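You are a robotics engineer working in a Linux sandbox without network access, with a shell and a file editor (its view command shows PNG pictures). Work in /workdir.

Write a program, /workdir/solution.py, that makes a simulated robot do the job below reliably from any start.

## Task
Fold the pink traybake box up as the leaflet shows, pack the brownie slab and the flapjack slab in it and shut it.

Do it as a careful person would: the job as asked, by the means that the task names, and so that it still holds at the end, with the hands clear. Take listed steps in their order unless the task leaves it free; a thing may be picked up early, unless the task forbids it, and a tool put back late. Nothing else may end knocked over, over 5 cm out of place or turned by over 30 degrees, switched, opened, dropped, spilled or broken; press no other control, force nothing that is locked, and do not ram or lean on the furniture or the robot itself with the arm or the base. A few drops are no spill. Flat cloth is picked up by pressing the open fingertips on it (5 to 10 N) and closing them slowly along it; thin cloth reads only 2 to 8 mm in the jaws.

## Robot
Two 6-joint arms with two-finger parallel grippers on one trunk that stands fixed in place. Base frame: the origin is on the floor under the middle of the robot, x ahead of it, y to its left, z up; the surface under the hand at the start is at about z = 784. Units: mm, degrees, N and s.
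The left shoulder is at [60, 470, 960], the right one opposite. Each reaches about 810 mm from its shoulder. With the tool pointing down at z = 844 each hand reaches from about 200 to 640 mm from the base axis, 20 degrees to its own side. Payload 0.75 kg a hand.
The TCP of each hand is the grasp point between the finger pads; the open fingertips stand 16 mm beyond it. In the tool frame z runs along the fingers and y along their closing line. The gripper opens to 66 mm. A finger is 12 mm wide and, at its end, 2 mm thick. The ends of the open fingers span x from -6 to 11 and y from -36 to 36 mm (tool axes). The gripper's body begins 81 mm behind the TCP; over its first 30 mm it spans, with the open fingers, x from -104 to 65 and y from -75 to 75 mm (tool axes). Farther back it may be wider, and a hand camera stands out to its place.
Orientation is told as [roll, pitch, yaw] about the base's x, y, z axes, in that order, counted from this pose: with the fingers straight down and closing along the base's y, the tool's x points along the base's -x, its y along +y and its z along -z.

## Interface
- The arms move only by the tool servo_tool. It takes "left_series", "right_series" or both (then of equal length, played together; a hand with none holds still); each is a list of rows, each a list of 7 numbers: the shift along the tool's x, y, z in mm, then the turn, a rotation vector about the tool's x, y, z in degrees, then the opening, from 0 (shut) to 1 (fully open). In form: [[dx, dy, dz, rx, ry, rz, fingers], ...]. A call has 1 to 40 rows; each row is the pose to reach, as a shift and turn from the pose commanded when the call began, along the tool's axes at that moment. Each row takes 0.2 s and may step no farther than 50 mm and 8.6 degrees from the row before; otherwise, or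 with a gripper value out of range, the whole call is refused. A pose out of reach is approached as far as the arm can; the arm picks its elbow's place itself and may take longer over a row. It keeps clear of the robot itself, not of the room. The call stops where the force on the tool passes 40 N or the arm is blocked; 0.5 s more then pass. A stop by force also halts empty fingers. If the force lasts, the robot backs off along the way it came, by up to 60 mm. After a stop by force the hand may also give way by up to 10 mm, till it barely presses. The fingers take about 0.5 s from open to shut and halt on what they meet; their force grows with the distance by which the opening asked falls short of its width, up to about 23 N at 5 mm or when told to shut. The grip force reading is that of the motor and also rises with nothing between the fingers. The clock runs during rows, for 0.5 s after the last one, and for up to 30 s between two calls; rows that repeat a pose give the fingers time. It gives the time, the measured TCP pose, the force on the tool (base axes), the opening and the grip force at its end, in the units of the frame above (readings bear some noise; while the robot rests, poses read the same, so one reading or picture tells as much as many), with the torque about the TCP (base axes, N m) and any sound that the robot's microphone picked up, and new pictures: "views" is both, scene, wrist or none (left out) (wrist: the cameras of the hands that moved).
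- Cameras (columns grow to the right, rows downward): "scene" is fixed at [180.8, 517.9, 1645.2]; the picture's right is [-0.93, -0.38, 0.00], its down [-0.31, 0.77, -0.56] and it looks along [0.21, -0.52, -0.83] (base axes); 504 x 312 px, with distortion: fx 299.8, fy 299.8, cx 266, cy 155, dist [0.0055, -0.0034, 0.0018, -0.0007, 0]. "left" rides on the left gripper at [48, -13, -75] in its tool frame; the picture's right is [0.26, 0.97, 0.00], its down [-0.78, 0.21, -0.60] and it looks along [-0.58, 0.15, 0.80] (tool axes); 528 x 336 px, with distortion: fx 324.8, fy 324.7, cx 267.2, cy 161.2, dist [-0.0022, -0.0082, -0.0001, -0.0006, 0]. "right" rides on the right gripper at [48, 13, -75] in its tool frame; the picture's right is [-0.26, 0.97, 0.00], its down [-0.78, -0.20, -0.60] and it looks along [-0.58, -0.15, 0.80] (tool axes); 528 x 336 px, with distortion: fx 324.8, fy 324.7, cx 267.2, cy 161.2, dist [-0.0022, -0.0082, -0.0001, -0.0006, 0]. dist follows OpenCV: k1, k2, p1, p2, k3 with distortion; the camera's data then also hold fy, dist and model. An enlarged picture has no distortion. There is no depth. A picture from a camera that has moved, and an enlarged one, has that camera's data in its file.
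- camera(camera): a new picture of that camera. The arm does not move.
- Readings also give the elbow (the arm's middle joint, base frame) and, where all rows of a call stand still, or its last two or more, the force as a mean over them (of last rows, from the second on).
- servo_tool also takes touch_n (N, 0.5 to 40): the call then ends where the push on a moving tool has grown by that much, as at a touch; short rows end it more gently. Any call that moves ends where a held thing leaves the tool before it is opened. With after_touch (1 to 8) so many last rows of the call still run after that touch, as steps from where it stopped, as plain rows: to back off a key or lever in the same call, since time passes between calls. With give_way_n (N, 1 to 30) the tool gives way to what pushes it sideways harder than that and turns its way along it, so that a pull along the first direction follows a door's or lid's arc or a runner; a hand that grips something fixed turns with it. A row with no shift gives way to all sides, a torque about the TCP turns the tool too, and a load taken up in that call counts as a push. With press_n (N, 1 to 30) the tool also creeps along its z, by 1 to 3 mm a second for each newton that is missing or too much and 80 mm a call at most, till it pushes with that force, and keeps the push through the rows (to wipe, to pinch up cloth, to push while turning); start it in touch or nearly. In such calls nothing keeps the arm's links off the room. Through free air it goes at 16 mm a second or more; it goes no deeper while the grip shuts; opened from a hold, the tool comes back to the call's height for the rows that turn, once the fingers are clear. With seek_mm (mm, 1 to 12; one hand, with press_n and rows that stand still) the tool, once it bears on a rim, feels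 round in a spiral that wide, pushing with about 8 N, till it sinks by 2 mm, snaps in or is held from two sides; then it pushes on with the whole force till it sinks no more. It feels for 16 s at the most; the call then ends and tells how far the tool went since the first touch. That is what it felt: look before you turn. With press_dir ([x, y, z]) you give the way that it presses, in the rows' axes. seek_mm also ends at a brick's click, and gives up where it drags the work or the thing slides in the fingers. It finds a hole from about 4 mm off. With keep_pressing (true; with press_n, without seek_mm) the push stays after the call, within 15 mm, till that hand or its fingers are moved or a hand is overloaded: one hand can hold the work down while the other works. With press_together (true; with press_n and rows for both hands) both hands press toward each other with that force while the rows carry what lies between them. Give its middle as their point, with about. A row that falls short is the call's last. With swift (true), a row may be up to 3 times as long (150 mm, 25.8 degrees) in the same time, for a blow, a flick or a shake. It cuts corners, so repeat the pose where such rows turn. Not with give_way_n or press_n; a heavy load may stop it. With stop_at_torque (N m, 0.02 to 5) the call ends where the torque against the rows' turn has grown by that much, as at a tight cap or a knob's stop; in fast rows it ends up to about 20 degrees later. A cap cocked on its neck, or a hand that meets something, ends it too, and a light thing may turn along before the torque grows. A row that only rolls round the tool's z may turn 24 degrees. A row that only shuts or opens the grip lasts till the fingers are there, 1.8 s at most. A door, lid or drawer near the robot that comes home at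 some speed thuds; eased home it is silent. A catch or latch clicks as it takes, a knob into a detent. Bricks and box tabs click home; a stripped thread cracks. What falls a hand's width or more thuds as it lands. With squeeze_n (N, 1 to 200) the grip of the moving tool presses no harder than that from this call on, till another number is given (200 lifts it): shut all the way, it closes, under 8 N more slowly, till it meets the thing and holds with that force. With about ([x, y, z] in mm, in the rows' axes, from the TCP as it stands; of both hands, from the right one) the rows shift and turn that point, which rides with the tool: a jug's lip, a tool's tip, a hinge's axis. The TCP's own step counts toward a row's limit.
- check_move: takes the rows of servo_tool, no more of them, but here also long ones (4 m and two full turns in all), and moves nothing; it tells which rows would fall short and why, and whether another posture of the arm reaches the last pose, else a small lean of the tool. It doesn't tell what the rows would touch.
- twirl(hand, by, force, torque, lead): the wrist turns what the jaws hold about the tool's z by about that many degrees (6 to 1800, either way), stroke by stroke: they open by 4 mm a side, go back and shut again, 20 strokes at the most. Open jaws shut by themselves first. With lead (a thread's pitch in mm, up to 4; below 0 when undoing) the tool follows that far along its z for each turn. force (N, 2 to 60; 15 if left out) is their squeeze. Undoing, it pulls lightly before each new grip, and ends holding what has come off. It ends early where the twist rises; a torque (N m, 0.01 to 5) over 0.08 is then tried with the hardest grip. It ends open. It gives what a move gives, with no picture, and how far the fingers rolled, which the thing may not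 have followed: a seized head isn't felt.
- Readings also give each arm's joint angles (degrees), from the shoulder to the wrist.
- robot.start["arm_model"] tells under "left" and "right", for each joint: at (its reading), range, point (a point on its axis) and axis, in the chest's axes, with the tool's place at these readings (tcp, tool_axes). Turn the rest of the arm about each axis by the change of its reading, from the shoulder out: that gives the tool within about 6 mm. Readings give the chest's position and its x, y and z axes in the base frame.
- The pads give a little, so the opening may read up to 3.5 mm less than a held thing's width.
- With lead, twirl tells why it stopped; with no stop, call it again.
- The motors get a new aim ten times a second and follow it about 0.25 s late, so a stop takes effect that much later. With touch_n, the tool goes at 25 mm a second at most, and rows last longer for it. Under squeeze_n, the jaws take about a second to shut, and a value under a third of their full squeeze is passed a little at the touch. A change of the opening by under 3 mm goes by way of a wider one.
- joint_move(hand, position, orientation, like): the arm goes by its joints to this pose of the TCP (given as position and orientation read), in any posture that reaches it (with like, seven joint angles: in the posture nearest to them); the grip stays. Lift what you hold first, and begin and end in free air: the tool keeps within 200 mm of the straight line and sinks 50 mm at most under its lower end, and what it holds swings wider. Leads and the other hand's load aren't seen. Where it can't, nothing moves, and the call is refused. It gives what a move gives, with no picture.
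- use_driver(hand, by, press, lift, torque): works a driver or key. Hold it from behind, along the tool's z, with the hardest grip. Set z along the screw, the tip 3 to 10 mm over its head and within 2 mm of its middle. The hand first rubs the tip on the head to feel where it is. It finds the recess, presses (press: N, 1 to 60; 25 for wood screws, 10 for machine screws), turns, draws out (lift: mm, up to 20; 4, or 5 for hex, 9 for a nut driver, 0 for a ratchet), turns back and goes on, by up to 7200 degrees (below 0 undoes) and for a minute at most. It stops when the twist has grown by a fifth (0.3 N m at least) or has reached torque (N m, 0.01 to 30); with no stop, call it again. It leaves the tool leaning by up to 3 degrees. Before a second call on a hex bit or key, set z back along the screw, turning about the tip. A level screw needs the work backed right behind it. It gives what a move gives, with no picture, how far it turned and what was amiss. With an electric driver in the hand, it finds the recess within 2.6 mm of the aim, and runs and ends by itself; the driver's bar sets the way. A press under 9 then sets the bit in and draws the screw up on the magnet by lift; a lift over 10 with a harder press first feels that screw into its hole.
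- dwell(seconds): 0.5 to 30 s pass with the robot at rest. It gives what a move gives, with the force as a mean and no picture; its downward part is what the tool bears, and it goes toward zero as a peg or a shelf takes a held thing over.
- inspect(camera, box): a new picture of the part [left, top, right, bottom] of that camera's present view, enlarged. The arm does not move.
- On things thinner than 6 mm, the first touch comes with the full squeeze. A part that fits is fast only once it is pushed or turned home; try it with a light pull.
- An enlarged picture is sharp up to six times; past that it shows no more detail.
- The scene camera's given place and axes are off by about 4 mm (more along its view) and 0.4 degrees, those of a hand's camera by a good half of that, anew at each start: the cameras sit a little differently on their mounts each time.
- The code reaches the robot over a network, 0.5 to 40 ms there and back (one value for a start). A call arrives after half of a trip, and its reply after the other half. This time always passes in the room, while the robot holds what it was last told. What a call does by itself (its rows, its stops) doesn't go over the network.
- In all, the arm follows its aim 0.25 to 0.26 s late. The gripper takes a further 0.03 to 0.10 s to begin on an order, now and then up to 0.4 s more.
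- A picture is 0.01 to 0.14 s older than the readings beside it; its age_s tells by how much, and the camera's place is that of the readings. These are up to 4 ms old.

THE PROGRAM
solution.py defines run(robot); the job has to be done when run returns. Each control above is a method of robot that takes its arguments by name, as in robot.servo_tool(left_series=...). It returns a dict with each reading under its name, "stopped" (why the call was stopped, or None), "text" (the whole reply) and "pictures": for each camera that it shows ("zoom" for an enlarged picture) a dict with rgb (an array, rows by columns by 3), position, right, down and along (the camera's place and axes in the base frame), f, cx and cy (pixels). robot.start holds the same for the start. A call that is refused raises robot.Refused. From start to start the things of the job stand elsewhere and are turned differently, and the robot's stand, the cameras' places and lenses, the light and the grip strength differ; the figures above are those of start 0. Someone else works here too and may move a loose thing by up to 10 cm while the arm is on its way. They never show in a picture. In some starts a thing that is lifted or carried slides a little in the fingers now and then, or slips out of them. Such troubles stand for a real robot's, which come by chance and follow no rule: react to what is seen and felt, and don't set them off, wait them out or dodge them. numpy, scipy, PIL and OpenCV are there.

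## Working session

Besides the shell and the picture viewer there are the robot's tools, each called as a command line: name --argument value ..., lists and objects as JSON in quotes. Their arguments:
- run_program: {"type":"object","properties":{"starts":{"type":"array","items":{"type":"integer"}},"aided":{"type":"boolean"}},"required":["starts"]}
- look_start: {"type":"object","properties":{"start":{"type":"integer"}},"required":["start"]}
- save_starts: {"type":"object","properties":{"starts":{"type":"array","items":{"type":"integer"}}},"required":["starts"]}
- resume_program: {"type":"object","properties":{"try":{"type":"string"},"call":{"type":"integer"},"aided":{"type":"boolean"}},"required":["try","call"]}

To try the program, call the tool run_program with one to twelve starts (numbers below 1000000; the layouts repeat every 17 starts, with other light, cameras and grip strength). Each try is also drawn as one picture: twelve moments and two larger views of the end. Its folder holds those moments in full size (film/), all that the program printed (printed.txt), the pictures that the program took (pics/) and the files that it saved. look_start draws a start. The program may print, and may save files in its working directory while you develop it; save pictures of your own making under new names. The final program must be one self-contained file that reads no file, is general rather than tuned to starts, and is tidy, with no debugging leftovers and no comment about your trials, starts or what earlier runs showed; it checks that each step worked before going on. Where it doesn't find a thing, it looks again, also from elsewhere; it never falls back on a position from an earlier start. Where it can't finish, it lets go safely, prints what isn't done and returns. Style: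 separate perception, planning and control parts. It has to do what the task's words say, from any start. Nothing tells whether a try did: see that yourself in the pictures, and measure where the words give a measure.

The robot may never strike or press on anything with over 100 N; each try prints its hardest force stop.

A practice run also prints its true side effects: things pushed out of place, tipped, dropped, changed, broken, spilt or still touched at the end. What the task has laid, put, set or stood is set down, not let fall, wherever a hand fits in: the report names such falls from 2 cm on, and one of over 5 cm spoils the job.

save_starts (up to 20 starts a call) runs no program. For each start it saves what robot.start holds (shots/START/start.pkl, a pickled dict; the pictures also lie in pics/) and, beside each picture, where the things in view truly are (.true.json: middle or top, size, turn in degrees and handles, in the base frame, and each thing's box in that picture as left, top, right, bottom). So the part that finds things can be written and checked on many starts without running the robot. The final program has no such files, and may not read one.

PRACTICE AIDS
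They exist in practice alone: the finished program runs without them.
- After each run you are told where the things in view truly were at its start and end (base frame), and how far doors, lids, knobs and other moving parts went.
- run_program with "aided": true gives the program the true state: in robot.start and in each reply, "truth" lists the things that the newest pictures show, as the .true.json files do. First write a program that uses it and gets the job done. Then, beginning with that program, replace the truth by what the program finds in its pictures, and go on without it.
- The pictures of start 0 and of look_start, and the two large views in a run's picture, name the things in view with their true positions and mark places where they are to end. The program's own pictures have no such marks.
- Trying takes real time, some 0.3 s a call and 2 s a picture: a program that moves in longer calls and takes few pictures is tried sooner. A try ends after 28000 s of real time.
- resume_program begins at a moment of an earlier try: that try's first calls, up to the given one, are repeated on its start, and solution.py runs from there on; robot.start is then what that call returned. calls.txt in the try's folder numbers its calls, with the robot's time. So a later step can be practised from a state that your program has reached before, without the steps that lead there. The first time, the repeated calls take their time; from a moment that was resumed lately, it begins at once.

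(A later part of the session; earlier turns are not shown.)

run_program --starts '[112,113,114,115,116,121,122,123,124,125,126,127]' --aided true

```text
start 112: the program ran to its end; ended at 1141 s after 579 calls; force stops 0; side effects: none; picture: runs/067_start112/film.png
truly, at the start (base frame, mm): pink traybake box middle [381.0, -2.0, 785.0], turned 2.0 degrees; brownie slab middle [262.0, -198.0, 793.0], turned 76.0 degrees; pink traybake box inside top [381.0, -1.0, 787.0], turned 2.0 degrees; flapjack slab middle [554.0, -204.0, 793.0], turned -17.0 degrees; pink traybake box back wall middle [377.0, 104.0, 785.0], turned to -0.0 degrees (shut 90.0, open 0.0); pink traybake box left back ear middle [266.0, 96.0, 785.0], turned to 0.0 degrees (shut 90.0, open 0.0); pink traybake box left side middle [270.0, -7.0, 785.0], turned to 0.0 degrees (shut 90.0, open 0.0); pink traybake box lid middle [373.0, 205.0, 785.0], turned to 0.0 degrees (shut 90.0, open 0.0); pink traybake box left lid wing middle [274.0, 204.0, 785.0], turned to 0.0 degrees (shut 90.0, open 0.0); pink traybake box right back ear middle [488.0, 104.0, 785.0], turned to 0.0 degrees (shut 90.0, open 0.0); pink traybake box right side middle [492.0, 2.0, 785.0], turned to -0.0 degrees (shut 90.0, open 0.0); pink traybake box inner wall middle [388.0, -174.0, 785.0], turned to 0.0 degrees (shut 90.0, open 0.0); pink traybake box right lid wing middle [472.0, 212.0, 785.0], turned to 0.0 degrees (shut 90.0, open 0.0); pink traybake box front wall middle [385.0, -109.0, 785.0], turned to 0.0 degrees (shut 90.0, open 0.0); pink traybake box left front ear middle [274.0, -109.0, 785.0], turned to -0.0 degrees (shut 90.0, open 0.0); pink traybake box wall top middle [386.0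, -141.0, 785.0], turned to -0.0 degrees (shut 90.0, open 0.0)
truly, at the end (base frame, mm): pink traybake box middle [401.0, -29.0, 785.0], turned 0.0 degrees; bundled apron middle [368.0, 702.0, 844.0], turned -82.0 degrees; bundled apron middle [370.0, 715.0, 806.0], turned -90.0 degrees; pink traybake box wall top middle [402.0, -103.0, 844.0], turned to 92.0 degrees (shut 90.0, open 0.0); pink traybake box left front ear middle [350.0, -103.0, 815.0], turned to 89.6 degrees (shut 90.0, open 0.0); pink traybake box front wall middle [402.0, -106.0, 815.0], turned to 89.5 degrees (shut 90.0, open 0.0); pink traybake box inner wall middle [402.0, -99.0, 815.0], turned to 87.3 degrees (shut 90.0, open 0.0); pink traybake box lid flap middle [402.0, -94.0, 813.0], turned to 85.4 degrees (shut 90.0, open 0.0); pink traybake box back wall middle [401.0, 48.0, 815.0], turned to 88.1 degrees (shut 90.0, open 0.0); pink traybake box lid middle [401.0, -22.0, 841.0], turned to 94.5 degrees (shut 90.0, open 0.0); pink traybake box left side middle [320.0, -30.0, 815.0], turned to 89.7 degrees (shut 90.0, open 0.0)
truly, parts that move: pink traybake box back wall turns from 90 (shut) to 0 (open) degrees: -0 at the start, -0.4 to 90.4 on the way, 88.1 at the end; pink traybake box left back ear turns from 90 (shut) to 0 (open) degrees: 0 at the start, -30.2 to 146 on the way, 89.5 at the end; pink traybake box left side turns from 90 (shut) to 0 (open) degrees: 0 at the start, 0 to 147.5 on the way, 89.7 at the end; pink traybake box lid turns from 90 (shut) to 0 (open) degrees: 0 at the start, -2.6 to 94.5 on the way, 94.5 at the end; pink traybake box left lid wing turns from 90 (shut) to 0 (open) degrees: 0 at the start, 0 to 154.8 on the way, 92.1 at the end; pink traybake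 box right back ear turns from 90 (shut) to 0 (open) degrees: 0 at the start, -29.3 to 147 on the way, 89.5 at the end; pink traybake box right side turns from 90 (shut) to 0 (open) degrees: -0 at the start, -0 to 147.4 on the way, 89.7 at the end; pink traybake box inner wall turns from 90 (shut) to 0 (open) degrees: 0 at the start, 0 to 109.9 on the way, 87.3 at the end

start 113: the program ran to its end; ended at 1156 s after 585 calls; force stops 0; side effects: none; picture: runs/067_start113/film.png
truly, at the start (base frame, mm): pink traybake box middle [455.0, 19.0, 785.0], turned -4.0 degrees; brownie slab middle [311.0, -239.0, 793.0], turned 87.0 degrees; pink traybake box inside top [455.0, 21.0, 787.0], turned -4.0 degrees; flapjack slab middle [487.0, -265.0, 793.0], turned -16.0 degrees; pink traybake box left back ear middle [352.0, 130.0, 785.0], turned to 0.0 degrees (shut 90.0, open 0.0); pink traybake box inner wall middle [442.0, -152.0, 785.0], turned to 0.0 degrees (shut 90.0, open 0.0); pink traybake box left side middle [344.0, 28.0, 785.0], turned to -0.0 degrees (shut 90.0, open 0.0); pink traybake box wall top middle [444.0, -120.0, 785.0], turned to -0.0 degrees (shut 90.0, open 0.0); pink traybake box back wall middle [463.0, 125.0, 785.0], turned to -0.0 degrees (shut 90.0, open 0.0); pink traybake box front wall middle [447.0, -87.0, 785.0], turned to -0.0 degrees (shut 90.0, open 0.0); pink traybake box left front ear middle [336.0, -75.0, 785.0], turned to -0.0 degrees (shut 90.0, open 0.0); pink traybake box left lid wing middle [372.0, 237.0, 785.0], turned to 0.0 degrees (shut 90.0, open 0.0); pink traybake box lid middle [471.0, 226.0, 785.0], turned to 0.0 degrees (shut 90.0, open 0.0); pink traybake box right front ear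 middle [558.0, -92.0, 785.0], turned to -0.0 degrees (shut 90.0, open 0.0); pink traybake box right back ear middle [574.0, 113.0, 785.0], turned to 0.0 degrees (shut 90.0, open 0.0); pink traybake box right side middle [566.0, 10.0, 785.0], turned to -0.0 degrees (shut 90.0, open 0.0)
truly, at the end (base frame, mm): pink traybake box middle [408.0, -33.0, 785.0], turned 1.0 degrees; bundled apron middle [368.0, 653.0, 844.0], turned -82.0 degrees; bundled apron middle [370.0, 665.0, 806.0], turned -90.0 degrees; pink traybake box wall top middle [409.0, -106.0, 844.0], turned to 92.7 degrees (shut 90.0, open 0.0); pink traybake box left front ear middle [357.0, -107.0, 815.0], turned to 89.6 degrees (shut 90.0, open 0.0); pink traybake box front wall middle [409.0, -109.0, 815.0], turned to 89.5 degrees (shut 90.0, open 0.0); pink traybake box inner wall middle [409.0, -102.0, 815.0], turned to 86.6 degrees (shut 90.0, open 0.0); pink traybake box lid flap middle [409.0, -98.0, 813.0], turned to 85.2 degrees (shut 90.0, open 0.0); pink traybake box back wall middle [407.0, 45.0, 815.0], turned to 88.0 degrees (shut 90.0, open 0.0); pink traybake box left side middle [327.0, -34.0, 815.0], turned to 89.7 degrees (shut 90.0, open 0.0); pink traybake box lid middle [408.0, -26.0, 841.0], turned to 94.6 degrees (shut 90.0, open 0.0)
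truly, parts that move: pink traybake box left back ear turns from 90 (shut) to 0 (open) degrees: 0 at the start, -34.9 to 146.6 on the way, 89.5 at the end; pink traybake box inner wall turns from 90 (shut) to 0 (open) degrees: 0 at the start, 0 to 103.1 on the way, 86.6 at the end; pink traybake box left side turns from 90 (shut) to 0 (open) degrees: -0 at the start, -0 to 148.6 on the way, 89.7 at the end; pink traybake box wall top turns from 90 (shut) to 0 (open) degrees: -0 at the start, -0 to 97.2 on the way, 92.7 at the end; pink traybake box back wall turns from 90 (shut) to 0 (open) degrees: -0 at the start, -0.2 to 90.4 on the way, 88 at the end; pink traybake box front wall turns from 90 (shut) to 0 (open) degrees: -0 at the start, -0.2 to 90.4 on the way, 89.5 at the end; pink traybake box left front ear turns from 90 (shut) to 0 (open) degrees: -0 at the start, -35 to 143.8 on the way, 89.6 at the end; pink traybake box left lid wing turns from 90 (shut) to 0 (open) degrees: 0 at the start, 0 to 159 on the way, 94.5 at the end

start 114: the program ran to its end; ended at 1130 s after 577 calls; force stops 0; side effects: none; picture: runs/067_start114/film.png
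truly, at the start (base frame, mm): pink traybake box middle [472.0, 204.0, 785.0], turned 31.0 degrees; brownie slab middle [359.0, -60.0, 793.0], turned 11.0 degrees; pink traybake box inside top [471.0, 206.0, 787.0], turned 31.0 degrees; flapjack slab middle [492.0, -80.0, 793.0], turned 17.0 degrees; pink traybake box back wall middle [417.0, 295.0, 785.0], turned to -0.0 degrees (shut 90.0, open 0.0); pink traybake box lid middle [365.0, 381.0, 785.0], turned to 0.0 degrees (shut 90.0, open 0.0); pink traybake box right back ear middle [514.0, 350.0, 785.0], turned to 0.0 degrees (shut 90.0, open 0.0); pink traybake box right lid wing middle [448.0, 436.0, 785.0], turned to 0.0 degrees (shut 90.0, open 0.0); pink traybake box left back ear middle [324.0, 234.0, 785.0], turned to 0.0 degrees (shut 90.0, open 0.0); pink traybake box right side middle [567.0, 262.0, 785.0], turned to -0.0 degrees (shut 90.0, open 0.0); pink traybake box left lid wing middle [278.0, 333.0, 785.0], turned to 0.0 degrees (shut 90.0, open 0.0); pink traybake box left side middle [377.0, 147.0, 785.0], turned to -0.0 degrees (shut 90.0, open 0.0); pink traybake box lid flap middle [315.0, 464.0, 785.0], turned to 0.0 degrees (shut 90.0, open 0.0); pink traybake box front wall middle [528.0, 114.0, 785.0], turned to -0.0 degrees (shut 90.0, open 0.0); pink traybake box right front ear middle [621.0, 174.0, 785.0], turned to -0.0 degrees (shut 90.0, open 0.0); pink traybake box left front ear middle [431.0, 59.0, 785.0], turned to -0.0 degrees (shut 90.0, open 0.0)
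truly, at the end (base frame, mm): pink traybake box middle [407.0, -29.0, 785.0], turned 0.0 degrees; pink traybake box wall top middle [407.0, -103.0, 844.0], turned to 91.4 degrees (shut 90.0, open 0.0); pink traybake box front wall middle [407.0, -106.0, 815.0], turned to 89.5 degrees (shut 90.0, open 0.0); pink traybake box inner wall middle [407.0, -99.0, 815.0], turned to 88.0 degrees (shut 90.0, open 0.0); pink traybake box lid flap middle [407.0, -94.0, 814.0], turned to 85.8 degrees (shut 90.0, open 0.0); pink traybake box left back ear middle [354.0, 44.0, 815.0], turned to 89.5 degrees (shut 90.0, open 0.0); pink traybake box back wall middle [407.0, 48.0, 815.0], turned to 88.0 degrees (shut 90.0, open 0.0); pink traybake box lid middle [407.0, -22.0, 841.0], turned to 94.1 degrees (shut 90.0, open 0.0)
truly, parts that move: pink traybake box back wall turns from 90 (shut) to 0 (open) degrees: -0 at the start, -0.9 to 90.4 on the way, 88 at the end; pink traybake box lid turns from 90 (shut) to 0 (open) degrees: 0 at the start, -2.6 to 94.1 on the way, 94.1 at the end; pink traybake box right back ear turns from 90 (shut) to 0 (open) degrees: 0 at the start, -28.2 to 144.9 on the way, 89.5 at the end; pink traybake box right lid wing turns from 90 (shut) to 0 (open) degrees: 0 at the start, 0 to 157.6 on the way, 93.2 at the end; pink traybake box left back ear turns from 90 (shut) to 0 (open) degrees: 0 at the start, -29.5 to 145.6 on the way, 89.5 at the end; pink traybake box right side turns from 90 (shut) to 0 (open) degrees: -0 at the start, -0 to 147.1 on the way, 89.6 at the end; pink traybake box left lid wing turns from 90 (shut) to 0 (open) degrees: 0 at the start, 0 to 156.6 on the way, 93.2 at the end; pink traybake box left side turns from 90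 (shut) to 0 (open) degrees: -0 at the start, -0 to 147.4 on the way, 89.6 at the end

start 115: the program ran to its end; ended at 1119 s after 566 calls; force stops 0; side effects: none; picture: runs/067_start115/film.png
truly, at the start (base frame, mm): pink traybake box middle [423.0, 193.0, 785.0], turned -2.0 degrees; brownie slab middle [308.0, -47.0, 793.0], turned 98.0 degrees; pink traybake box inside top [423.0, 195.0, 787.0], turned -2.0 degrees; flapjack slab middle [595.0, -38.0, 793.0], turned -132.0 degrees; pink traybake box back wall middle [426.0, 299.0, 785.0], turned to -0.0 degrees (shut 90.0, open 0.0); pink traybake box lid middle [429.0, 400.0, 785.0], turned to 0.0 degrees (shut 90.0, open 0.0); pink traybake box right lid wing middle [529.0, 401.0, 785.0], turned to 0.0 degrees (shut 90.0, open 0.0); pink traybake box right back ear middle [537.0, 293.0, 785.0], turned to 0.0 degrees (shut 90.0, open 0.0); pink traybake box left lid wing middle [330.0, 407.0, 785.0], turned to 0.0 degrees (shut 90.0, open 0.0); pink traybake box left back ear middle [315.0, 299.0, 785.0], turned to 0.0 degrees (shut 90.0, open 0.0); pink traybake box lid flap middle [432.0, 497.0, 785.0], turned to 0.0 degrees (shut 90.0, open 0.0); pink traybake box right side middle [534.0, 190.0, 785.0], turned to -0.0 degrees (shut 90.0, open 0.0); pink traybake box left side middle [312.0, 196.0, 785.0], turned to -0.0 degrees (shut 90.0, open 0.0); pink traybake box front wall middle [420.0, 87.0, 785.0], turned to -0.0 degrees (shut 90.0, open 0.0); pink traybake box right front ear middle [531.0, 87.0, 785.0], turned to -0.0 degrees (shut 90.0, open 0.0); pink traybake box left front ear middle [309.0, 94.0, 785.0], turned to -0.0 degrees (shut 90.0, open 0.0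)
truly, at the end (base frame, mm): pink traybake box middle [407.0, -38.0, 785.0], turned 1.0 degrees; pink traybake box wall top middle [409.0, -111.0, 844.0], turned to 90.2 degrees (shut 90.0, open 0.0); pink traybake box front wall middle [409.0, -114.0, 815.0], turned to 89.5 degrees (shut 90.0, open 0.0); pink traybake box inner wall middle [409.0, -107.0, 815.0], turned to 89.1 degrees (shut 90.0, open 0.0); pink traybake box lid flap middle [409.0, -103.0, 813.0], turned to 85.4 degrees (shut 90.0, open 0.0); pink traybake box back wall middle [406.0, 40.0, 815.0], turned to 88.0 degrees (shut 90.0, open 0.0); pink traybake box left back ear middle [353.0, 35.0, 815.0], turned to 89.5 degrees (shut 90.0, open 0.0); pink traybake box left side middle [326.0, -40.0, 815.0], turned to 89.7 degrees (shut 90.0, open 0.0); pink traybake box lid middle [407.0, -31.0, 841.0], turned to 94.4 degrees (shut 90.0, open 0.0); pink traybake box left lid wing middle [332.0, -35.0, 819.0], turned to 95.2 degrees (shut 90.0, open 0.0)
truly, parts that move: pink traybake box back wall turns from 90 (shut) to 0 (open) degrees: -0 at the start, -0.3 to 90.4 on the way, 88 at the end; pink traybake box lid turns from 90 (shut) to 0 (open) degrees: 0 at the start, -2.6 to 94.4 on the way, 94.4 at the end; pink traybake box right lid wing turns from 90 (shut) to 0 (open) degrees: 0 at the start, 0 to 158.5 on the way, 94.4 at the end; pink traybake box right back ear turns from 90 (shut) to 0 (open) degrees: 0 at the start, -26.8 to 145.3 on the way, 89.5 at the end; pink traybake box left lid wing turns from 90 (shut) to 0 (open) degrees: 0 at the start, 0 to 160.2 on the way, 95.2 at the end; pink traybake box left back ear turns from 90 (shut) to 0 (open) degrees: 0 at the start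, -31.1 to 146.7 on the way, 89.5 at the end; pink traybake box lid flap turns from 90 (shut) to 0 (open) degrees: 0 at the start, 0 to 115.8 on the way, 85.4 at the end; pink traybake box right side turns from 90 (shut) to 0 (open) degrees: -0 at the start, -0 to 146.1 on the way, 89.7 at the end

start 116: the program ran to its end; ended at 1171 s after 594 calls; force stops 0; side effects: none; picture: runs/067_start116/film.png
truly, at the start (base frame, mm): pink traybake box middle [383.0, 103.0, 785.0], turned -12.0 degrees; brownie slab middle [419.0, -192.0, 793.0], turned 17.0 degrees; pink traybake box inside top [383.0, 104.0, 787.0], turned -12.0 degrees; flapjack slab middle [585.0, -175.0, 793.0], turned 48.0 degrees; pink traybake box left side middle [274.0, 126.0, 785.0], turned to -0.0 degrees (shut 90.0, open 0.0); pink traybake box front wall middle [360.0, -1.0, 785.0], turned to -0.0 degrees (shut 90.0, open 0.0); pink traybake box left front ear middle [252.0, 26.0, 785.0], turned to -0.0 degrees (shut 90.0, open 0.0); pink traybake box back wall middle [405.0, 206.0, 785.0], turned to -0.0 degrees (shut 90.0, open 0.0); pink traybake box left back ear middle [296.0, 227.0, 785.0], turned to 0.0 degrees (shut 90.0, open 0.0); pink traybake box wall top middle [353.0, -33.0, 785.0], turned to -0.0 degrees (shut 90.0, open 0.0); pink traybake box right side middle [491.0, 79.0, 785.0], turned to -0.0 degrees (shut 90.0, open 0.0); pink traybake box inner wall middle [346.0, -65.0, 785.0], turned to -0.0 degrees (shut 90.0, open 0.0); pink traybake box right front ear middle [469.0, -21.0, 785.0], turned to -0.0 degrees (shut 90.0, open 0.0); pink traybake box right back ear middle [513.0, 179.0, 785.0], turned to 0.0 degrees (shut 90.0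, open 0.0); pink traybake box lid middle [427.0, 305.0, 785.0], turned to 0.0 degrees (shut 90.0, open 0.0); pink traybake box left lid wing middle [331.0, 330.0, 785.0], turned to 0.0 degrees (shut 90.0, open 0.0)
truly, at the end (base frame, mm): pink traybake box middle [404.0, -36.0, 785.0], turned 0.0 degrees; bundled apron middle [418.0, 752.0, 844.0], turned -82.0 degrees; pink traybake box wall top middle [404.0, -110.0, 844.0], turned to 90.8 degrees (shut 90.0, open 0.0); pink traybake box front wall middle [404.0, -113.0, 815.0], turned to 89.5 degrees (shut 90.0, open 0.0); pink traybake box inner wall middle [404.0, -106.0, 815.0], turned to 88.5 degrees (shut 90.0, open 0.0); pink traybake box lid flap middle [404.0, -102.0, 815.0], turned to 86.2 degrees (shut 90.0, open 0.0); bundled apron middle [420.0, 765.0, 806.0], turned -90.0 degrees; pink traybake box left back ear middle [351.0, 37.0, 815.0], turned to 89.5 degrees (shut 90.0, open 0.0); pink traybake box back wall middle [404.0, 41.0, 815.0], turned to 88.0 degrees (shut 90.0, open 0.0); pink traybake box lid middle [404.0, -29.0, 842.0], turned to 93.6 degrees (shut 90.0, open 0.0); pink traybake box left side middle [322.0, -37.0, 815.0], turned to 89.5 degrees (shut 90.0, open 0.0)
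truly, parts that move: pink traybake box left side turns from 90 (shut) to 0 (open) degrees: -0 at the start, -0 to 147.3 on the way, 89.5 at the end; pink traybake box front wall turns from 90 (shut) to 0 (open) degrees: -0 at the start, -0.8 to 90.4 on the way, 89.5 at the end; pink traybake box left front ear turns from 90 (shut) to 0 (open) degrees: -0 at the start, -29.3 to 146.1 on the way, 89.6 at the end; pink traybake box back wall turns from 90 (shut) to 0 (open) degrees: -0 at the start, -0.4 to 90.4 on the way, 88 at the end; pink traybake box left back ear turns from 90 (shut) to 0 (open) degrees: 0 at the start, -29.3 to 145.6 on the way, 89.5 at the end; pink traybake box wall top turns from 90 (shut) to 0 (open) degrees: -0 at the start, -0.5 to 97 on the way, 90.8 at the end; pink traybake box right side turns from 90 (shut) to 0 (open) degrees: -0 at the start, -0 to 147 on the way, 89.5 at the end; pink traybake box inner wall turns from 90 (shut) to 0 (open) degrees: -0 at the start, -0 to 109.8 on the way, 88.5 at the end

start 121: the program ran to its end; ended at 1115 s after 553 calls; force stops 0; side effects: none; picture: runs/067_start121/film.png
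truly, at the start (base frame, mm): pink traybake box middle [366.0, 107.0, 785.0], turned 7.0 degrees; brownie slab middle [353.0, -156.0, 793.0], turned 9.0 degrees; pink traybake box inside top [366.0, 109.0, 787.0], turned 7.0 degrees; flapjack slab middle [516.0, -170.0, 793.0], turned -22.0 degrees; pink traybake box inner wall middle [388.0, -63.0, 785.0], turned to -0.0 degrees (shut 90.0, open 0.0); pink traybake box wall top middle [384.0, -31.0, 785.0], turned to -0.0 degrees (shut 90.0, open 0.0); pink traybake box front wall middle [380.0, 2.0, 785.0], turned to -0.0 degrees (shut 90.0, open 0.0); pink traybake box left front ear middle [269.0, -9.0, 785.0], turned to -0.0 degrees (shut 90.0, open 0.0); pink traybake box right front ear middle [489.0, 20.0, 785.0], turned to -0.0 degrees (shut 90.0, open 0.0); pink traybake box left side middle [256.0, 93.0, 785.0], turned to -0.0 degrees (shut 90.0, open 0.0); pink traybake box left back ear middle [243.0, 195.0, 785.0], turned to 0.0 degrees (shut 90.0, open 0.0); pink traybake box back wall middle [353.0, 213.0, 785.0], turned to -0.0 degrees (shut 90.0, open 0.0); pink traybake box left lid wing middle [241.0, 304.0, 785.0], turned to 0.0 degrees (shut 90.0, open 0.0); pink traybake box right side middle [476.0, 121.0, 785.0], turned to -0.0 degrees (shut 90.0, open 0.0); pink traybake box lid middle [340.0, 313.0, 785.0], turned to 0.0 degrees (shut 90.0, open 0.0); pink traybake box right back ear middle [463.0, 223.0, 785.0], turned to 0.0 degrees (shut 90.0, open 0.0)
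truly, at the end (base frame, mm): pink traybake box middle [401.0, -39.0, 785.0], turned 0.0 degrees; pink traybake box wall top middle [401.0, -112.0, 844.0], turned to 91.8 degrees (shut 90.0, open 0.0); bundled apron middle [418.0, 752.0, 844.0], turned -82.0 degrees; pink traybake box front wall middle [401.0, -115.0, 815.0], turned to 89.5 degrees (shut 90.0, open 0.0); pink traybake box inner wall middle [401.0, -108.0, 815.0], turned to 87.6 degrees (shut 90.0, open 0.0); pink traybake box lid flap middle [401.0, -104.0, 815.0], turned to 86.0 degrees (shut 90.0, open 0.0); bundled apron middle [420.0, 765.0, 806.0], turned -90.0 degrees; pink traybake box back wall middle [401.0, 39.0, 815.0], turned to 88.0 degrees (shut 90.0, open 0.0); pink traybake box left back ear middle [349.0, 35.0, 815.0], turned to 89.5 degrees (shut 90.0, open 0.0); pink traybake box lid middle [401.0, -32.0, 842.0], turned to 93.8 degrees (shut 90.0, open 0.0); pink traybake box left side middle [319.0, -39.0, 815.0], turned to 89.6 degrees (shut 90.0, open 0.0); pink traybake box left lid wing middle [325.0, -34.0, 819.0], turned to 93.0 degrees (shut 90.0, open 0.0)
truly, parts that move: pink traybake box inner wall turns from 90 (shut) to 0 (open) degrees: -0 at the start, -0 to 107.8 on the way, 87.6 at the end; pink traybake box wall top turns from 90 (shut) to 0 (open) degrees: -0 at the start, -0 to 97.2 on the way, 91.8 at the end; pink traybake box front wall turns from 90 (shut) to 0 (open) degrees: -0 at the start, -0.2 to 90.4 on the way, 89.5 at the end; pink traybake box left front ear turns from 90 (shut) to 0 (open) degrees: -0 at the start, -27.2 to 143.9 on the way, 89.6 at the end; pink traybake box right front ear turns from 90 (shut) to 0 (open) degrees: -0 at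 the start, -28.8 to 150.2 on the way, 89.6 at the end; pink traybake box left side turns from 90 (shut) to 0 (open) degrees: -0 at the start, -0 to 146.1 on the way, 89.6 at the end; pink traybake box left back ear turns from 90 (shut) to 0 (open) degrees: 0 at the start, -27.1 to 145 on the way, 89.5 at the end; pink traybake box back wall turns from 90 (shut) to 0 (open) degrees: -0 at the start, -0.1 to 90.4 on the way, 88 at the end

start 122: the program ran to its end; ended at 1107 s after 558 calls; force stops 0; side effects: none; picture: runs/067_start122/film.png
truly, at the start (base frame, mm): pink traybake box middle [488.0, 165.0, 785.0], turned 7.0 degrees; brownie slab middle [420.0, -198.0, 793.0], turned -69.0 degrees; pink traybake box inside top [488.0, 167.0, 787.0], turned 7.0 degrees; flapjack slab middle [669.0, -210.0, 793.0], turned -129.0 degrees; pink traybake box left side middle [378.0, 152.0, 785.0], turned to -0.0 degrees (shut 90.0, open 0.0); pink traybake box left back ear middle [365.0, 253.0, 785.0], turned to 0.0 degrees (shut 90.0, open 0.0); pink traybake box left front ear middle [391.0, 50.0, 785.0], turned to -0.0 degrees (shut 90.0, open 0.0); pink traybake box back wall middle [475.0, 271.0, 785.0], turned to -0.0 degrees (shut 90.0, open 0.0); pink traybake box front wall middle [502.0, 60.0, 785.0], turned to -0.0 degrees (shut 90.0, open 0.0); pink traybake box left lid wing middle [364.0, 362.0, 785.0], turned to 0.0 degrees (shut 90.0, open 0.0); pink traybake box wall top middle [506.0, 27.0, 785.0], turned to -0.0 degrees (shut 90.0, open 0.0); pink traybake box inner wall middle [510.0, -5.0, 785.0], turned to 0.0 degrees (shut 90.0, open 0.0); pink traybake box lid middle [463.0, 371.0, 785.0], turned to 0.0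 degrees (shut 90.0, open 0.0); pink traybake box right side middle [599.0, 179.0, 785.0], turned to -0.0 degrees (shut 90.0, open 0.0); pink traybake box right back ear middle [586.0, 281.0, 785.0], turned to 0.0 degrees (shut 90.0, open 0.0); pink traybake box right front ear middle [611.0, 77.0, 785.0], turned to -0.0 degrees (shut 90.0, open 0.0)
truly, at the end (base frame, mm): pink traybake box middle [404.0, -34.0, 785.0], turned 0.0 degrees; bundled apron middle [468.0, 702.0, 844.0], turned -82.0 degrees; pink traybake box wall top middle [404.0, -107.0, 844.0], turned to 89.3 degrees (shut 90.0, open 0.0); bundled apron middle [470.0, 715.0, 806.0], turned -90.0 degrees; pink traybake box left front ear middle [352.0, -107.0, 815.0], turned to 89.6 degrees (shut 90.0, open 0.0); pink traybake box front wall middle [404.0, -110.0, 815.0], turned to 89.5 degrees (shut 90.0, open 0.0); pink traybake box inner wall middle [404.0, -103.0, 815.0], turned to 90.0 degrees (shut 90.0, open 0.0); pink traybake box lid flap middle [404.0, -99.0, 813.0], turned to 85.5 degrees (shut 90.0, open 0.0); pink traybake box left back ear middle [352.0, 40.0, 815.0], turned to 89.5 degrees (shut 90.0, open 0.0); pink traybake box back wall middle [404.0, 44.0, 815.0], turned to 88.0 degrees (shut 90.0, open 0.0); pink traybake box lid middle [404.0, -27.0, 841.0], turned to 94.3 degrees (shut 90.0, open 0.0); pink traybake box left side middle [322.0, -34.0, 815.0], turned to 89.7 degrees (shut 90.0, open 0.0)
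truly, parts that move: pink traybake box left side turns from 90 (shut) to 0 (open) degrees: -0 at the start, -0 to 147.5 on the way, 89.7 at the end; pink traybake box left back ear turns from 90 (shut) to 0 (open) degrees: 0 at the start, -30.1 to 146 on the way, 89.5 at the end; pink traybake box left front ear turns from 90 (shut) to 0 (open) degrees: -0 at the start, -30.2 to 146.7 on the way, 89.6 at the end; pink traybake box back wall turns from 90 (shut) to 0 (open) degrees: -0 at the start, -0.8 to 90.4 on the way, 88 at the end; pink traybake box front wall turns from 90 (shut) to 0 (open) degrees: -0 at the start, -0.4 to 90.4 on the way, 89.5 at the end; pink traybake box left lid wing turns from 90 (shut) to 0 (open) degrees: 0 at the start, 0 to 161 on the way, 95.8 at the end; pink traybake box wall top turns from 90 (shut) to 0 (open) degrees: -0 at the start, -0 to 96.1 on the way, 89.3 at the end; pink traybake box inner wall turns from 90 (shut) to 0 (open) degrees: 0 at the start, 0 to 109.1 on the way, 90 at the end

start 123: the program ran to its end; ended at 1116 s after 562 calls; force stops 0; side effects: none; picture: runs/067_start123/film.png
truly, at the start (base frame, mm): pink traybake box middle [433.0, 104.0, 785.0], turned -10.0 degrees; brownie slab middle [402.0, -182.0, 793.0], turned -17.0 degrees; pink traybake box inside top [434.0, 106.0, 787.0], turned -10.0 degrees; flapjack slab middle [556.0, -166.0, 793.0], turned 112.0 degrees; pink traybake box left back ear middle [343.0, 225.0, 785.0], turned to 0.0 degrees (shut 90.0, open 0.0); pink traybake box back wall middle [453.0, 209.0, 785.0], turned to -0.0 degrees (shut 90.0, open 0.0); pink traybake box left side middle [324.0, 124.0, 785.0], turned to -0.0 degrees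 (shut 90.0, open 0.0); pink traybake box left lid wing middle [374.0, 329.0, 785.0], turned to 0.0 degrees (shut 90.0, open 0.0); pink traybake box lid middle [471.0, 308.0, 785.0], turned to 0.0 degrees (shut 90.0, open 0.0); pink traybake box left front ear middle [306.0, 23.0, 785.0], turned to -0.0 degrees (shut 90.0, open 0.0); pink traybake box inner wall middle [402.0, -65.0, 785.0], turned to -0.0 degrees (shut 90.0, open 0.0); pink traybake box right back ear middle [561.0, 185.0, 785.0], turned to 0.0 degrees (shut 90.0, open 0.0); pink traybake box front wall middle [414.0, 0.0, 785.0], turned to -0.0 degrees (shut 90.0, open 0.0); pink traybake box right side middle [543.0, 84.0, 785.0], turned to -0.0 degrees (shut 90.0, open 0.0); pink traybake box wall top middle [408.0, -33.0, 785.0], turned to -0.0 degrees (shut 90.0, open 0.0); pink traybake box right lid wing middle [569.0, 293.0, 785.0], turned to 0.0 degrees (shut 90.0, open 0.0)
truly, at the end (base frame, mm): pink traybake box middle [405.0, -32.0, 785.0], turned 1.0 degrees; bundled apron middle [368.0, 752.0, 844.0], turned -82.0 degrees; pink traybake box wall top middle [406.0, -105.0, 844.0], turned to 92.4 degrees (shut 90.0, open 0.0); pink traybake box left front ear middle [354.0, -106.0, 815.0], turned to 89.6 degrees (shut 90.0, open 0.0); pink traybake box front wall middle [406.0, -109.0, 815.0], turned to 89.5 degrees (shut 90.0, open 0.0); bundled apron middle [370.0, 765.0, 806.0], turned -90.0 degrees; pink traybake box inner wall middle [406.0, -102.0, 815.0], turned to 86.9 degrees (shut 90.0, open 0.0); pink traybake box lid flap middle [406.0, -97.0, 813.0], turned to 85.2 degrees (shut 90.0, open 0.0); pink traybake box back wall middle [405.0, 46.0, 815.0], turned to 88.0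 degrees (shut 90.0, open 0.0)
truly, parts that move: pink traybake box left back ear turns from 90 (shut) to 0 (open) degrees: 0 at the start, -35 to 146.7 on the way, 89.5 at the end; pink traybake box back wall turns from 90 (shut) to 0 (open) degrees: -0 at the start, -0.4 to 90.4 on the way, 88 at the end; pink traybake box left side turns from 90 (shut) to 0 (open) degrees: -0 at the start, -0 to 148.6 on the way, 89.7 at the end; pink traybake box left lid wing turns from 90 (shut) to 0 (open) degrees: 0 at the start, 0 to 161.3 on the way, 95.8 at the end; pink traybake box lid turns from 90 (shut) to 0 (open) degrees: 0 at the start, -2.6 to 94.6 on the way, 94.6 at the end; pink traybake box left front ear turns from 90 (shut) to 0 (open) degrees: -0 at the start, -35 to 144.2 on the way, 89.6 at the end; pink traybake box inner wall turns from 90 (shut) to 0 (open) degrees: -0 at the start, -0 to 102.5 on the way, 86.9 at the end; pink traybake box right back ear turns from 90 (shut) to 0 (open) degrees: 0 at the start, -27.3 to 145.7 on the way, 89.5 at the end

start 124: the program ran to its end; ended at 971 s after 517 calls; force stops 0; side effects: none; picture: runs/067_start124/film.png
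truly, at the start (base frame, mm): pink traybake box middle [383.0, 44.0, 785.0], turned -20.0 degrees; brownie slab middle [400.0, -236.0, 793.0], turned 171.0 degrees; pink traybake box inside top [384.0, 45.0, 787.0], turned -20.0 degrees; flapjack slab middle [558.0, -186.0, 793.0], turned -142.0 degrees; pink traybake box left side middle [279.0, 82.0, 785.0], turned to -0.0 degrees (shut 90.0, open 0.0); pink traybake box back wall middle [420.0, 144.0, 785.0], turned to -0.0 degrees (shut 90.0, open 0.0); pink traybake box left back ear middle [314.0, 178.0, 785.0], turned to 0.0 degrees (shut 90.0, open 0.0); pink traybake box front wall middle [347.0, -56.0, 785.0], turned to -0.0 degrees (shut 90.0, open 0.0); pink traybake box left front ear middle [244.0, -15.0, 785.0], turned to -0.0 degrees (shut 90.0, open 0.0); pink traybake box wall top middle [336.0, -87.0, 785.0], turned to -0.0 degrees (shut 90.0, open 0.0); pink traybake box right side middle [488.0, 6.0, 785.0], turned to -0.0 degrees (shut 90.0, open 0.0); pink traybake box right back ear middle [523.0, 102.0, 785.0], turned to 0.0 degrees (shut 90.0, open 0.0); pink traybake box inner wall middle [325.0, -118.0, 785.0], turned to 0.0 degrees (shut 90.0, open 0.0); pink traybake box right front ear middle [453.0, -91.0, 785.0], turned to -0.0 degrees (shut 90.0, open 0.0); pink traybake box lid middle [454.0, 239.0, 785.0], turned to 0.0 degrees (shut 90.0, open 0.0); pink traybake box left lid wing middle [362.0, 276.0, 785.0], turned to 0.0 degrees (shut 90.0, open 0.0)
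truly, at the end (base frame, mm): pink traybake box middle [394.0, 84.0, 785.0], turned -2.0 degrees; brownie slab middle [400.0, -236.0, 793.0], turned 171.0 degrees; pink traybake box inside top [394.0, 86.0, 787.0], turned -2.0 degrees; flapjack slab middle [558.0, -186.0, 793.0], turned -142.0 degrees; pink traybake box left side middle [312.0, 87.0, 815.0], turned to 89.6 degrees (shut 90.0, open 0.0); pink traybake box left back ear middle [344.0, 161.0, 815.0], turned to 86.7 degrees (shut 90.0, open 0.0); pink traybake box wall top middle [392.0, 11.0, 844.0], turned to 93.6 degrees (shut 90.0, open 0.0); pink traybake box inner wall middle [392.0, 15.0, 814.0], turned to 85.7 degrees (shut 90.0, open 0.0); pink traybake box front wall middle [392.0, 8.0, 815.0], turned to 89.5 degrees (shut 90.0, open 0.0); pink traybake box right back ear middle [448.0, 158.0, 815.0], turned to 85.8 degrees (shut 90.0, open 0.0); pink traybake box back wall middle [397.0, 191.0, 785.0], turned to -0.0 degrees (shut 90.0, open 0.0); pink traybake box right side middle [476.0, 82.0, 815.0], turned to 89.6 degrees (shut 90.0, open 0.0); pink traybake box right front ear middle [444.0, 10.0, 815.0], turned to 89.6 degrees (shut 90.0, open 0.0); pink traybake box left lid wing middle [301.0, 298.0, 785.0], turned to 0.6 degrees (shut 90.0, open 0.0); pink traybake box lid middle [400.0, 292.0, 785.0], turned to 0.0 degrees (shut 90.0, open 0.0); pink traybake box right lid wing middle [499.0, 292.0, 785.0], turned to 0.3 degrees (shut 90.0, open 0.0)
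truly, parts that move: pink traybake box left side turns from 90 (shut) to 0 (open) degrees: -0 at the start, -0 to 148.7 on the way, 89.6 at the end; pink traybake box back wall turns from 90 (shut) to 0 (open) degrees: -0 at the start, -0.1 to 0.3 on the way, -0 at the end; pink traybake box left back ear turns from 90 (shut) to 0 (open) degrees: 0 at the start, -35.7 to 147.6 on the way, 86.7 at the end; pink traybake box front wall turns from 90 (shut) to 0 (open) degrees: -0 at the start, -0.2 to 90.4 on the way, 89.5 at the end; pink traybake box left front ear turns from 90 (shut) to 0 (open) degrees: -0 at the start, -35.8 to 144.5 on the way, 89.6 at the end; pink traybake box wall top turns from 90 (shut) to 0 (open) degrees: -0 at the start, -0 to 96.1 on the way, 93.6 at the end; pink traybake box right side turns from 90 (shut) to 0 (open) degrees: -0 at the start, -0 to 146.6 on the way, 89.6 at the end; pink traybake box right back ear turns from 90 (shut) to 0 (open) degrees: 0 at the start, -27.9 to 145.5 on the way, 85.8 at the end

start 125: the program ran to its end; ended at 1119 s after 563 calls; force stops 0; side effects: none; picture: runs/067_start125/film.png
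truly, at the start (base frame, mm): pink traybake box middle [369.0, 133.0, 785.0], turned -10.0 degrees; brownie slab middle [342.0, -185.0, 793.0], turned 34.0 degrees; pink traybake box inside top [370.0, 134.0, 787.0], turned -10.0 degrees; flapjack slab middle [477.0, -157.0, 793.0], turned -172.0 degrees; pink traybake box inner wall middle [339.0, -36.0, 785.0], turned to -0.0 degrees (shut 90.0, open 0.0); pink traybake box wall top middle [345.0, -4.0, 785.0], turned to -0.0 degrees (shut 90.0, open 0.0); pink traybake box left side middle [260.0, 152.0, 785.0], turned to -0.0 degrees (shut 90.0, open 0.0); pink traybake box front wall middle [351.0, 28.0, 785.0], turned to -0.0 degrees (shut 90.0, open 0.0); pink traybake box left front ear middle [242.0, 51.0, 785.0], turned to -0.0 degrees (shut 90.0, open 0.0); pink traybake box back wall middle [388.0, 237.0, 785.0], turned to -0.0 degrees (shut 90.0, open 0.0); pink traybake box left back ear middle [278.0, 253.0, 785.0], turned to 0.0 degrees (shut 90.0, open 0.0); pink traybake box right side middle [479.0, 113.0, 785.0], turned to -0.0 degrees (shut 90.0, open 0.0); pink traybake box right front ear middle [461.0, 12.0, 785.0], turned to -0.0 degrees (shut 90.0, open 0.0); pink traybake box right back ear middle [497.0, 214.0, 785.0], turned to 0.0 degrees (shut 90.0, open 0.0); pink traybake box lid middle [406.0, 337.0, 785.0], turned to 0.0 degrees (shut 90.0, open 0.0); pink traybake box left lid wing middle [308.0, 358.0, 785.0], turned to 0.0 degrees (shut 90.0, open 0.0)
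truly, at the end (base frame, mm): pink traybake box middle [403.0, -32.0, 785.0], turned 0.0 degrees; bundled apron middle [418.0, 752.0, 844.0], turned -82.0 degrees; pink traybake box wall top middle [403.0, -105.0, 844.0], turned to 91.7 degrees (shut 90.0, open 0.0); pink traybake box left front ear middle [350.0, -105.0, 815.0], turned to 89.6 degrees (shut 90.0, open 0.0); pink traybake box front wall middle [403.0, -109.0, 815.0], turned to 89.5 degrees (shut 90.0, open 0.0); pink traybake box inner wall middle [403.0, -101.0, 815.0], turned to 87.6 degrees (shut 90.0, open 0.0); pink traybake box lid flap middle [403.0, -97.0, 813.0], turned to 85.3 degrees (shut 90.0, open 0.0); bundled apron middle [420.0, 765.0, 806.0], turned -90.0 degrees; pink traybake box left back ear middle [351.0, 42.0, 815.0], turned to 89.5 degrees (shut 90.0, open 0.0); pink traybake box back wall middle [403.0, 46.0, 815.0], turned to 88.0 degrees (shut 90.0, open 0.0)
truly, parts that move: pink traybake box inner wall turns from 90 (shut) to 0 (open) degrees: -0 at the start, -0 to 107.4 on the way, 87.6 at the end; pink traybake box wall top turns from 90 (shut) to 0 (open) degrees: -0 at the start, -0 to 96.5 on the way, 91.7 at the end; pink traybake box left side turns from 90 (shut) to 0 (open) degrees: -0 at the start, -0 to 149.5 on the way, 89.7 at the end; pink traybake box front wall turns from 90 (shut) to 0 (open) degrees: -0 at the start, -0.2 to 90.4 on the way, 89.5 at the end; pink traybake box left front ear turns from 90 (shut) to 0 (open) degrees: -0 at the start, -39.1 to 144.1 on the way, 89.6 at the end; pink traybake box back wall turns from 90 (shut) to 0 (open) degrees: -0 at the start, -0.3 to 90.4 on the way, 88 at the end; pink traybake box left back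 ear turns from 90 (shut) to 0 (open) degrees: 0 at the start, -39.1 to 144.6 on the way, 89.5 at the end; pink traybake box right side turns from 90 (shut) to 0 (open) degrees: -0 at the start, -0 to 147.4 on the way, 89.7 at the end

start 126: the program ran to its end; ended at 1140 s after 564 calls; force stops 0; side effects: none; picture: runs/067_start126/film.png
truly, at the start (base frame, mm): pink traybake box middle [369.0, 90.0, 785.0], turned -27.0 degrees; brownie slab middle [280.0, -239.0, 793.0], turned -98.0 degrees; pink traybake box inside top [369.0, 91.0, 787.0], turned -27.0 degrees; flapjack slab middle [533.0, -222.0, 793.0], turned -16.0 degrees; pink traybake box left side middle [269.0, 140.0, 785.0], turned to -0.0 degrees (shut 90.0, open 0.0); pink traybake box front wall middle [321.0, -5.0, 785.0], turned to -0.0 degrees (shut 90.0, open 0.0); pink traybake box back wall middle [417.0, 185.0, 785.0], turned to -0.0 degrees (shut 90.0, open 0.0); pink traybake box left front ear middle [223.0, 48.0, 785.0], turned to -0.0 degrees (shut 90.0, open 0.0); pink traybake box wall top middle [306.0, -34.0, 785.0], turned to -0.0 degrees (shut 90.0, open 0.0); pink traybake box right side middle [468.0, 40.0, 785.0], turned to -0.0 degrees (shut 90.0, open 0.0); pink traybake box left back ear middle [316.0, 231.0, 785.0], turned to 0.0 degrees (shut 90.0, open 0.0); pink traybake box inner wall middle [291.0, -63.0, 785.0], turned to -0.0 degrees (shut 90.0, open 0.0); pink traybake box right front ear middle [421.0, -52.0, 785.0], turned to -0.0 degrees (shut 90.0, open 0.0); pink traybake box right back ear middle [514.0, 131.0, 785.0], turned to 0.0 degrees (shut 90.0, open 0.0); pink traybake box lid middle [462.0, 275.0, 785.0],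 turned to 0.0 degrees (shut 90.0, open 0.0); pink traybake box left lid wing middle [375.0, 323.0, 785.0], turned to 0.0 degrees (shut 90.0, open 0.0)
truly, at the end (base frame, mm): pink traybake box middle [399.0, -36.0, 785.0], turned -1.0 degrees; bundled apron middle [368.0, 702.0, 844.0], turned -82.0 degrees; bundled apron middle [370.0, 715.0, 806.0], turned -90.0 degrees; pink traybake box wall top middle [397.0, -110.0, 844.0], turned to 90.9 degrees (shut 90.0, open 0.0); pink traybake box front wall middle [397.0, -113.0, 815.0], turned to 89.5 degrees (shut 90.0, open 0.0); pink traybake box inner wall middle [397.0, -106.0, 815.0], turned to 88.4 degrees (shut 90.0, open 0.0); pink traybake box lid flap middle [397.0, -101.0, 814.0], turned to 85.9 degrees (shut 90.0, open 0.0); pink traybake box left back ear middle [347.0, 38.0, 815.0], turned to 89.5 degrees (shut 90.0, open 0.0); pink traybake box back wall middle [400.0, 42.0, 815.0], turned to 88.0 degrees (shut 90.0, open 0.0); pink traybake box lid middle [399.0, -29.0, 842.0], turned to 94.0 degrees (shut 90.0, open 0.0)
truly, parts that move: pink traybake box left side turns from 90 (shut) to 0 (open) degrees: -0 at the start, -0 to 147.2 on the way, 89.6 at the end; pink traybake box front wall turns from 90 (shut) to 0 (open) degrees: -0 at the start, -0.2 to 90.4 on the way, 89.5 at the end; pink traybake box back wall turns from 90 (shut) to 0 (open) degrees: -0 at the start, -0.3 to 90.4 on the way, 88 at the end; pink traybake box left front ear turns from 90 (shut) to 0 (open) degrees: -0 at the start, -28.7 to 143.1 on the way, 89.6 at the end; pink traybake box wall top turns from 90 (shut) to 0 (open) degrees: -0 at the start, -0 to 97.1 on the way, 90.9 at the end; pink traybake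 box right side turns from 90 (shut) to 0 (open) degrees: -0 at the start, -0 to 147.1 on the way, 89.6 at the end; pink traybake box left back ear turns from 90 (shut) to 0 (open) degrees: 0 at the start, -28.6 to 146.5 on the way, 89.5 at the end; pink traybake box inner wall turns from 90 (shut) to 0 (open) degrees: -0 at the start, -0 to 109 on the way, 88.4 at the end

start 127: the program ran to its end; ended at 1112 s after 553 calls; force stops 0; side effects: none; picture: runs/067_start127/film.png
truly, at the start (base frame, mm): pink traybake box middle [370.0, 143.0, 785.0], turned -6.0 degrees; brownie slab middle [328.0, -135.0, 793.0], turned 177.0 degrees; pink traybake box inside top [370.0, 145.0, 787.0], turned -6.0 degrees; flapjack slab middle [547.0, -148.0, 793.0], turned 0.0 degrees; pink traybake box inner wall middle [351.0, -27.0, 785.0], turned to 0.0 degrees (shut 90.0, open 0.0); pink traybake box wall top middle [355.0, 5.0, 785.0], turned to -0.0 degrees (shut 90.0, open 0.0); pink traybake box left side middle [259.0, 155.0, 785.0], turned to -0.0 degrees (shut 90.0, open 0.0); pink traybake box front wall middle [358.0, 38.0, 785.0], turned to -0.0 degrees (shut 90.0, open 0.0); pink traybake box left front ear middle [248.0, 53.0, 785.0], turned to -0.0 degrees (shut 90.0, open 0.0); pink traybake box back wall middle [381.0, 249.0, 785.0], turned to -0.0 degrees (shut 90.0, open 0.0); pink traybake box left back ear middle [270.0, 257.0, 785.0], turned to 0.0 degrees (shut 90.0, open 0.0); pink traybake box right front ear middle [469.0, 30.0, 785.0], turned to -0.0 degrees (shut 90.0, open 0.0); pink traybake box right side middle [480.0, 132.0, 785.0], turned to -0.0 degrees (shut 90.0, open 0.0); pink traybake box right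 back ear middle [491.0, 234.0, 785.0], turned to 0.0 degrees (shut 90.0, open 0.0); pink traybake box lid middle [392.0, 350.0, 785.0], turned to 0.0 degrees (shut 90.0, open 0.0); pink traybake box left lid wing middle [293.0, 364.0, 785.0], turned to 0.0 degrees (shut 90.0, open 0.0)
truly, at the end (base frame, mm): pink traybake box middle [402.0, -40.0, 785.0], turned -1.0 degrees; pink traybake box wall top middle [401.0, -113.0, 844.0], turned to 91.7 degrees (shut 90.0, open 0.0); pink traybake box left front ear middle [349.0, -113.0, 815.0], turned to 89.6 degrees (shut 90.0, open 0.0); pink traybake box front wall middle [401.0, -117.0, 815.0], turned to 89.5 degrees (shut 90.0, open 0.0); pink traybake box inner wall middle [401.0, -110.0, 815.0], turned to 87.6 degrees (shut 90.0, open 0.0); pink traybake box lid flap middle [401.0, -105.0, 813.0], turned to 85.3 degrees (shut 90.0, open 0.0); pink traybake box right front ear middle [453.0, -114.0, 815.0], turned to 89.6 degrees (shut 90.0, open 0.0); pink traybake box left back ear middle [351.0, 34.0, 815.0], turned to 89.5 degrees (shut 90.0, open 0.0); pink traybake box back wall middle [403.0, 38.0, 815.0], turned to 88.0 degrees (shut 90.0, open 0.0); pink traybake box lid middle [402.0, -33.0, 841.0], turned to 94.5 degrees (shut 90.0, open 0.0); pink traybake box left side middle [321.0, -39.0, 815.0], turned to 89.7 degrees (shut 90.0, open 0.0)
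truly, parts that move: pink traybake box inner wall turns from 90 (shut) to 0 (open) degrees: 0 at the start, 0 to 110.1 on the way, 87.6 at the end; pink traybake box wall top turns from 90 (shut) to 0 (open) degrees: -0 at the start, -0 to 97.4 on the way, 91.7 at the end; pink traybake box left side turns from 90 (shut) to 0 (open) degrees: -0 at the start, -0 to 148 on the way, 89.7 at the end; pink traybake box front wall turns from 90 (shut) to 0 (open) degrees: -0 at the start, -0.3 to 90.4 on the way, 89.5 at the end; pink traybake box left front ear turns from 90 (shut) to 0 (open) degrees: -0 at the start, -32.5 to 145.4 on the way, 89.6 at the end; pink traybake box back wall turns from 90 (shut) to 0 (open) degrees: -0 at the start, -0.6 to 90.4 on the way, 88 at the end; pink traybake box left back ear turns from 90 (shut) to 0 (open) degrees: 0 at the start, -32.4 to 145.4 on the way, 89.5 at the end; pink traybake box right front ear turns from 90 (shut) to 0 (open) degrees: -0 at the start, -27.9 to 150.1 on the way, 89.6 at the end
```

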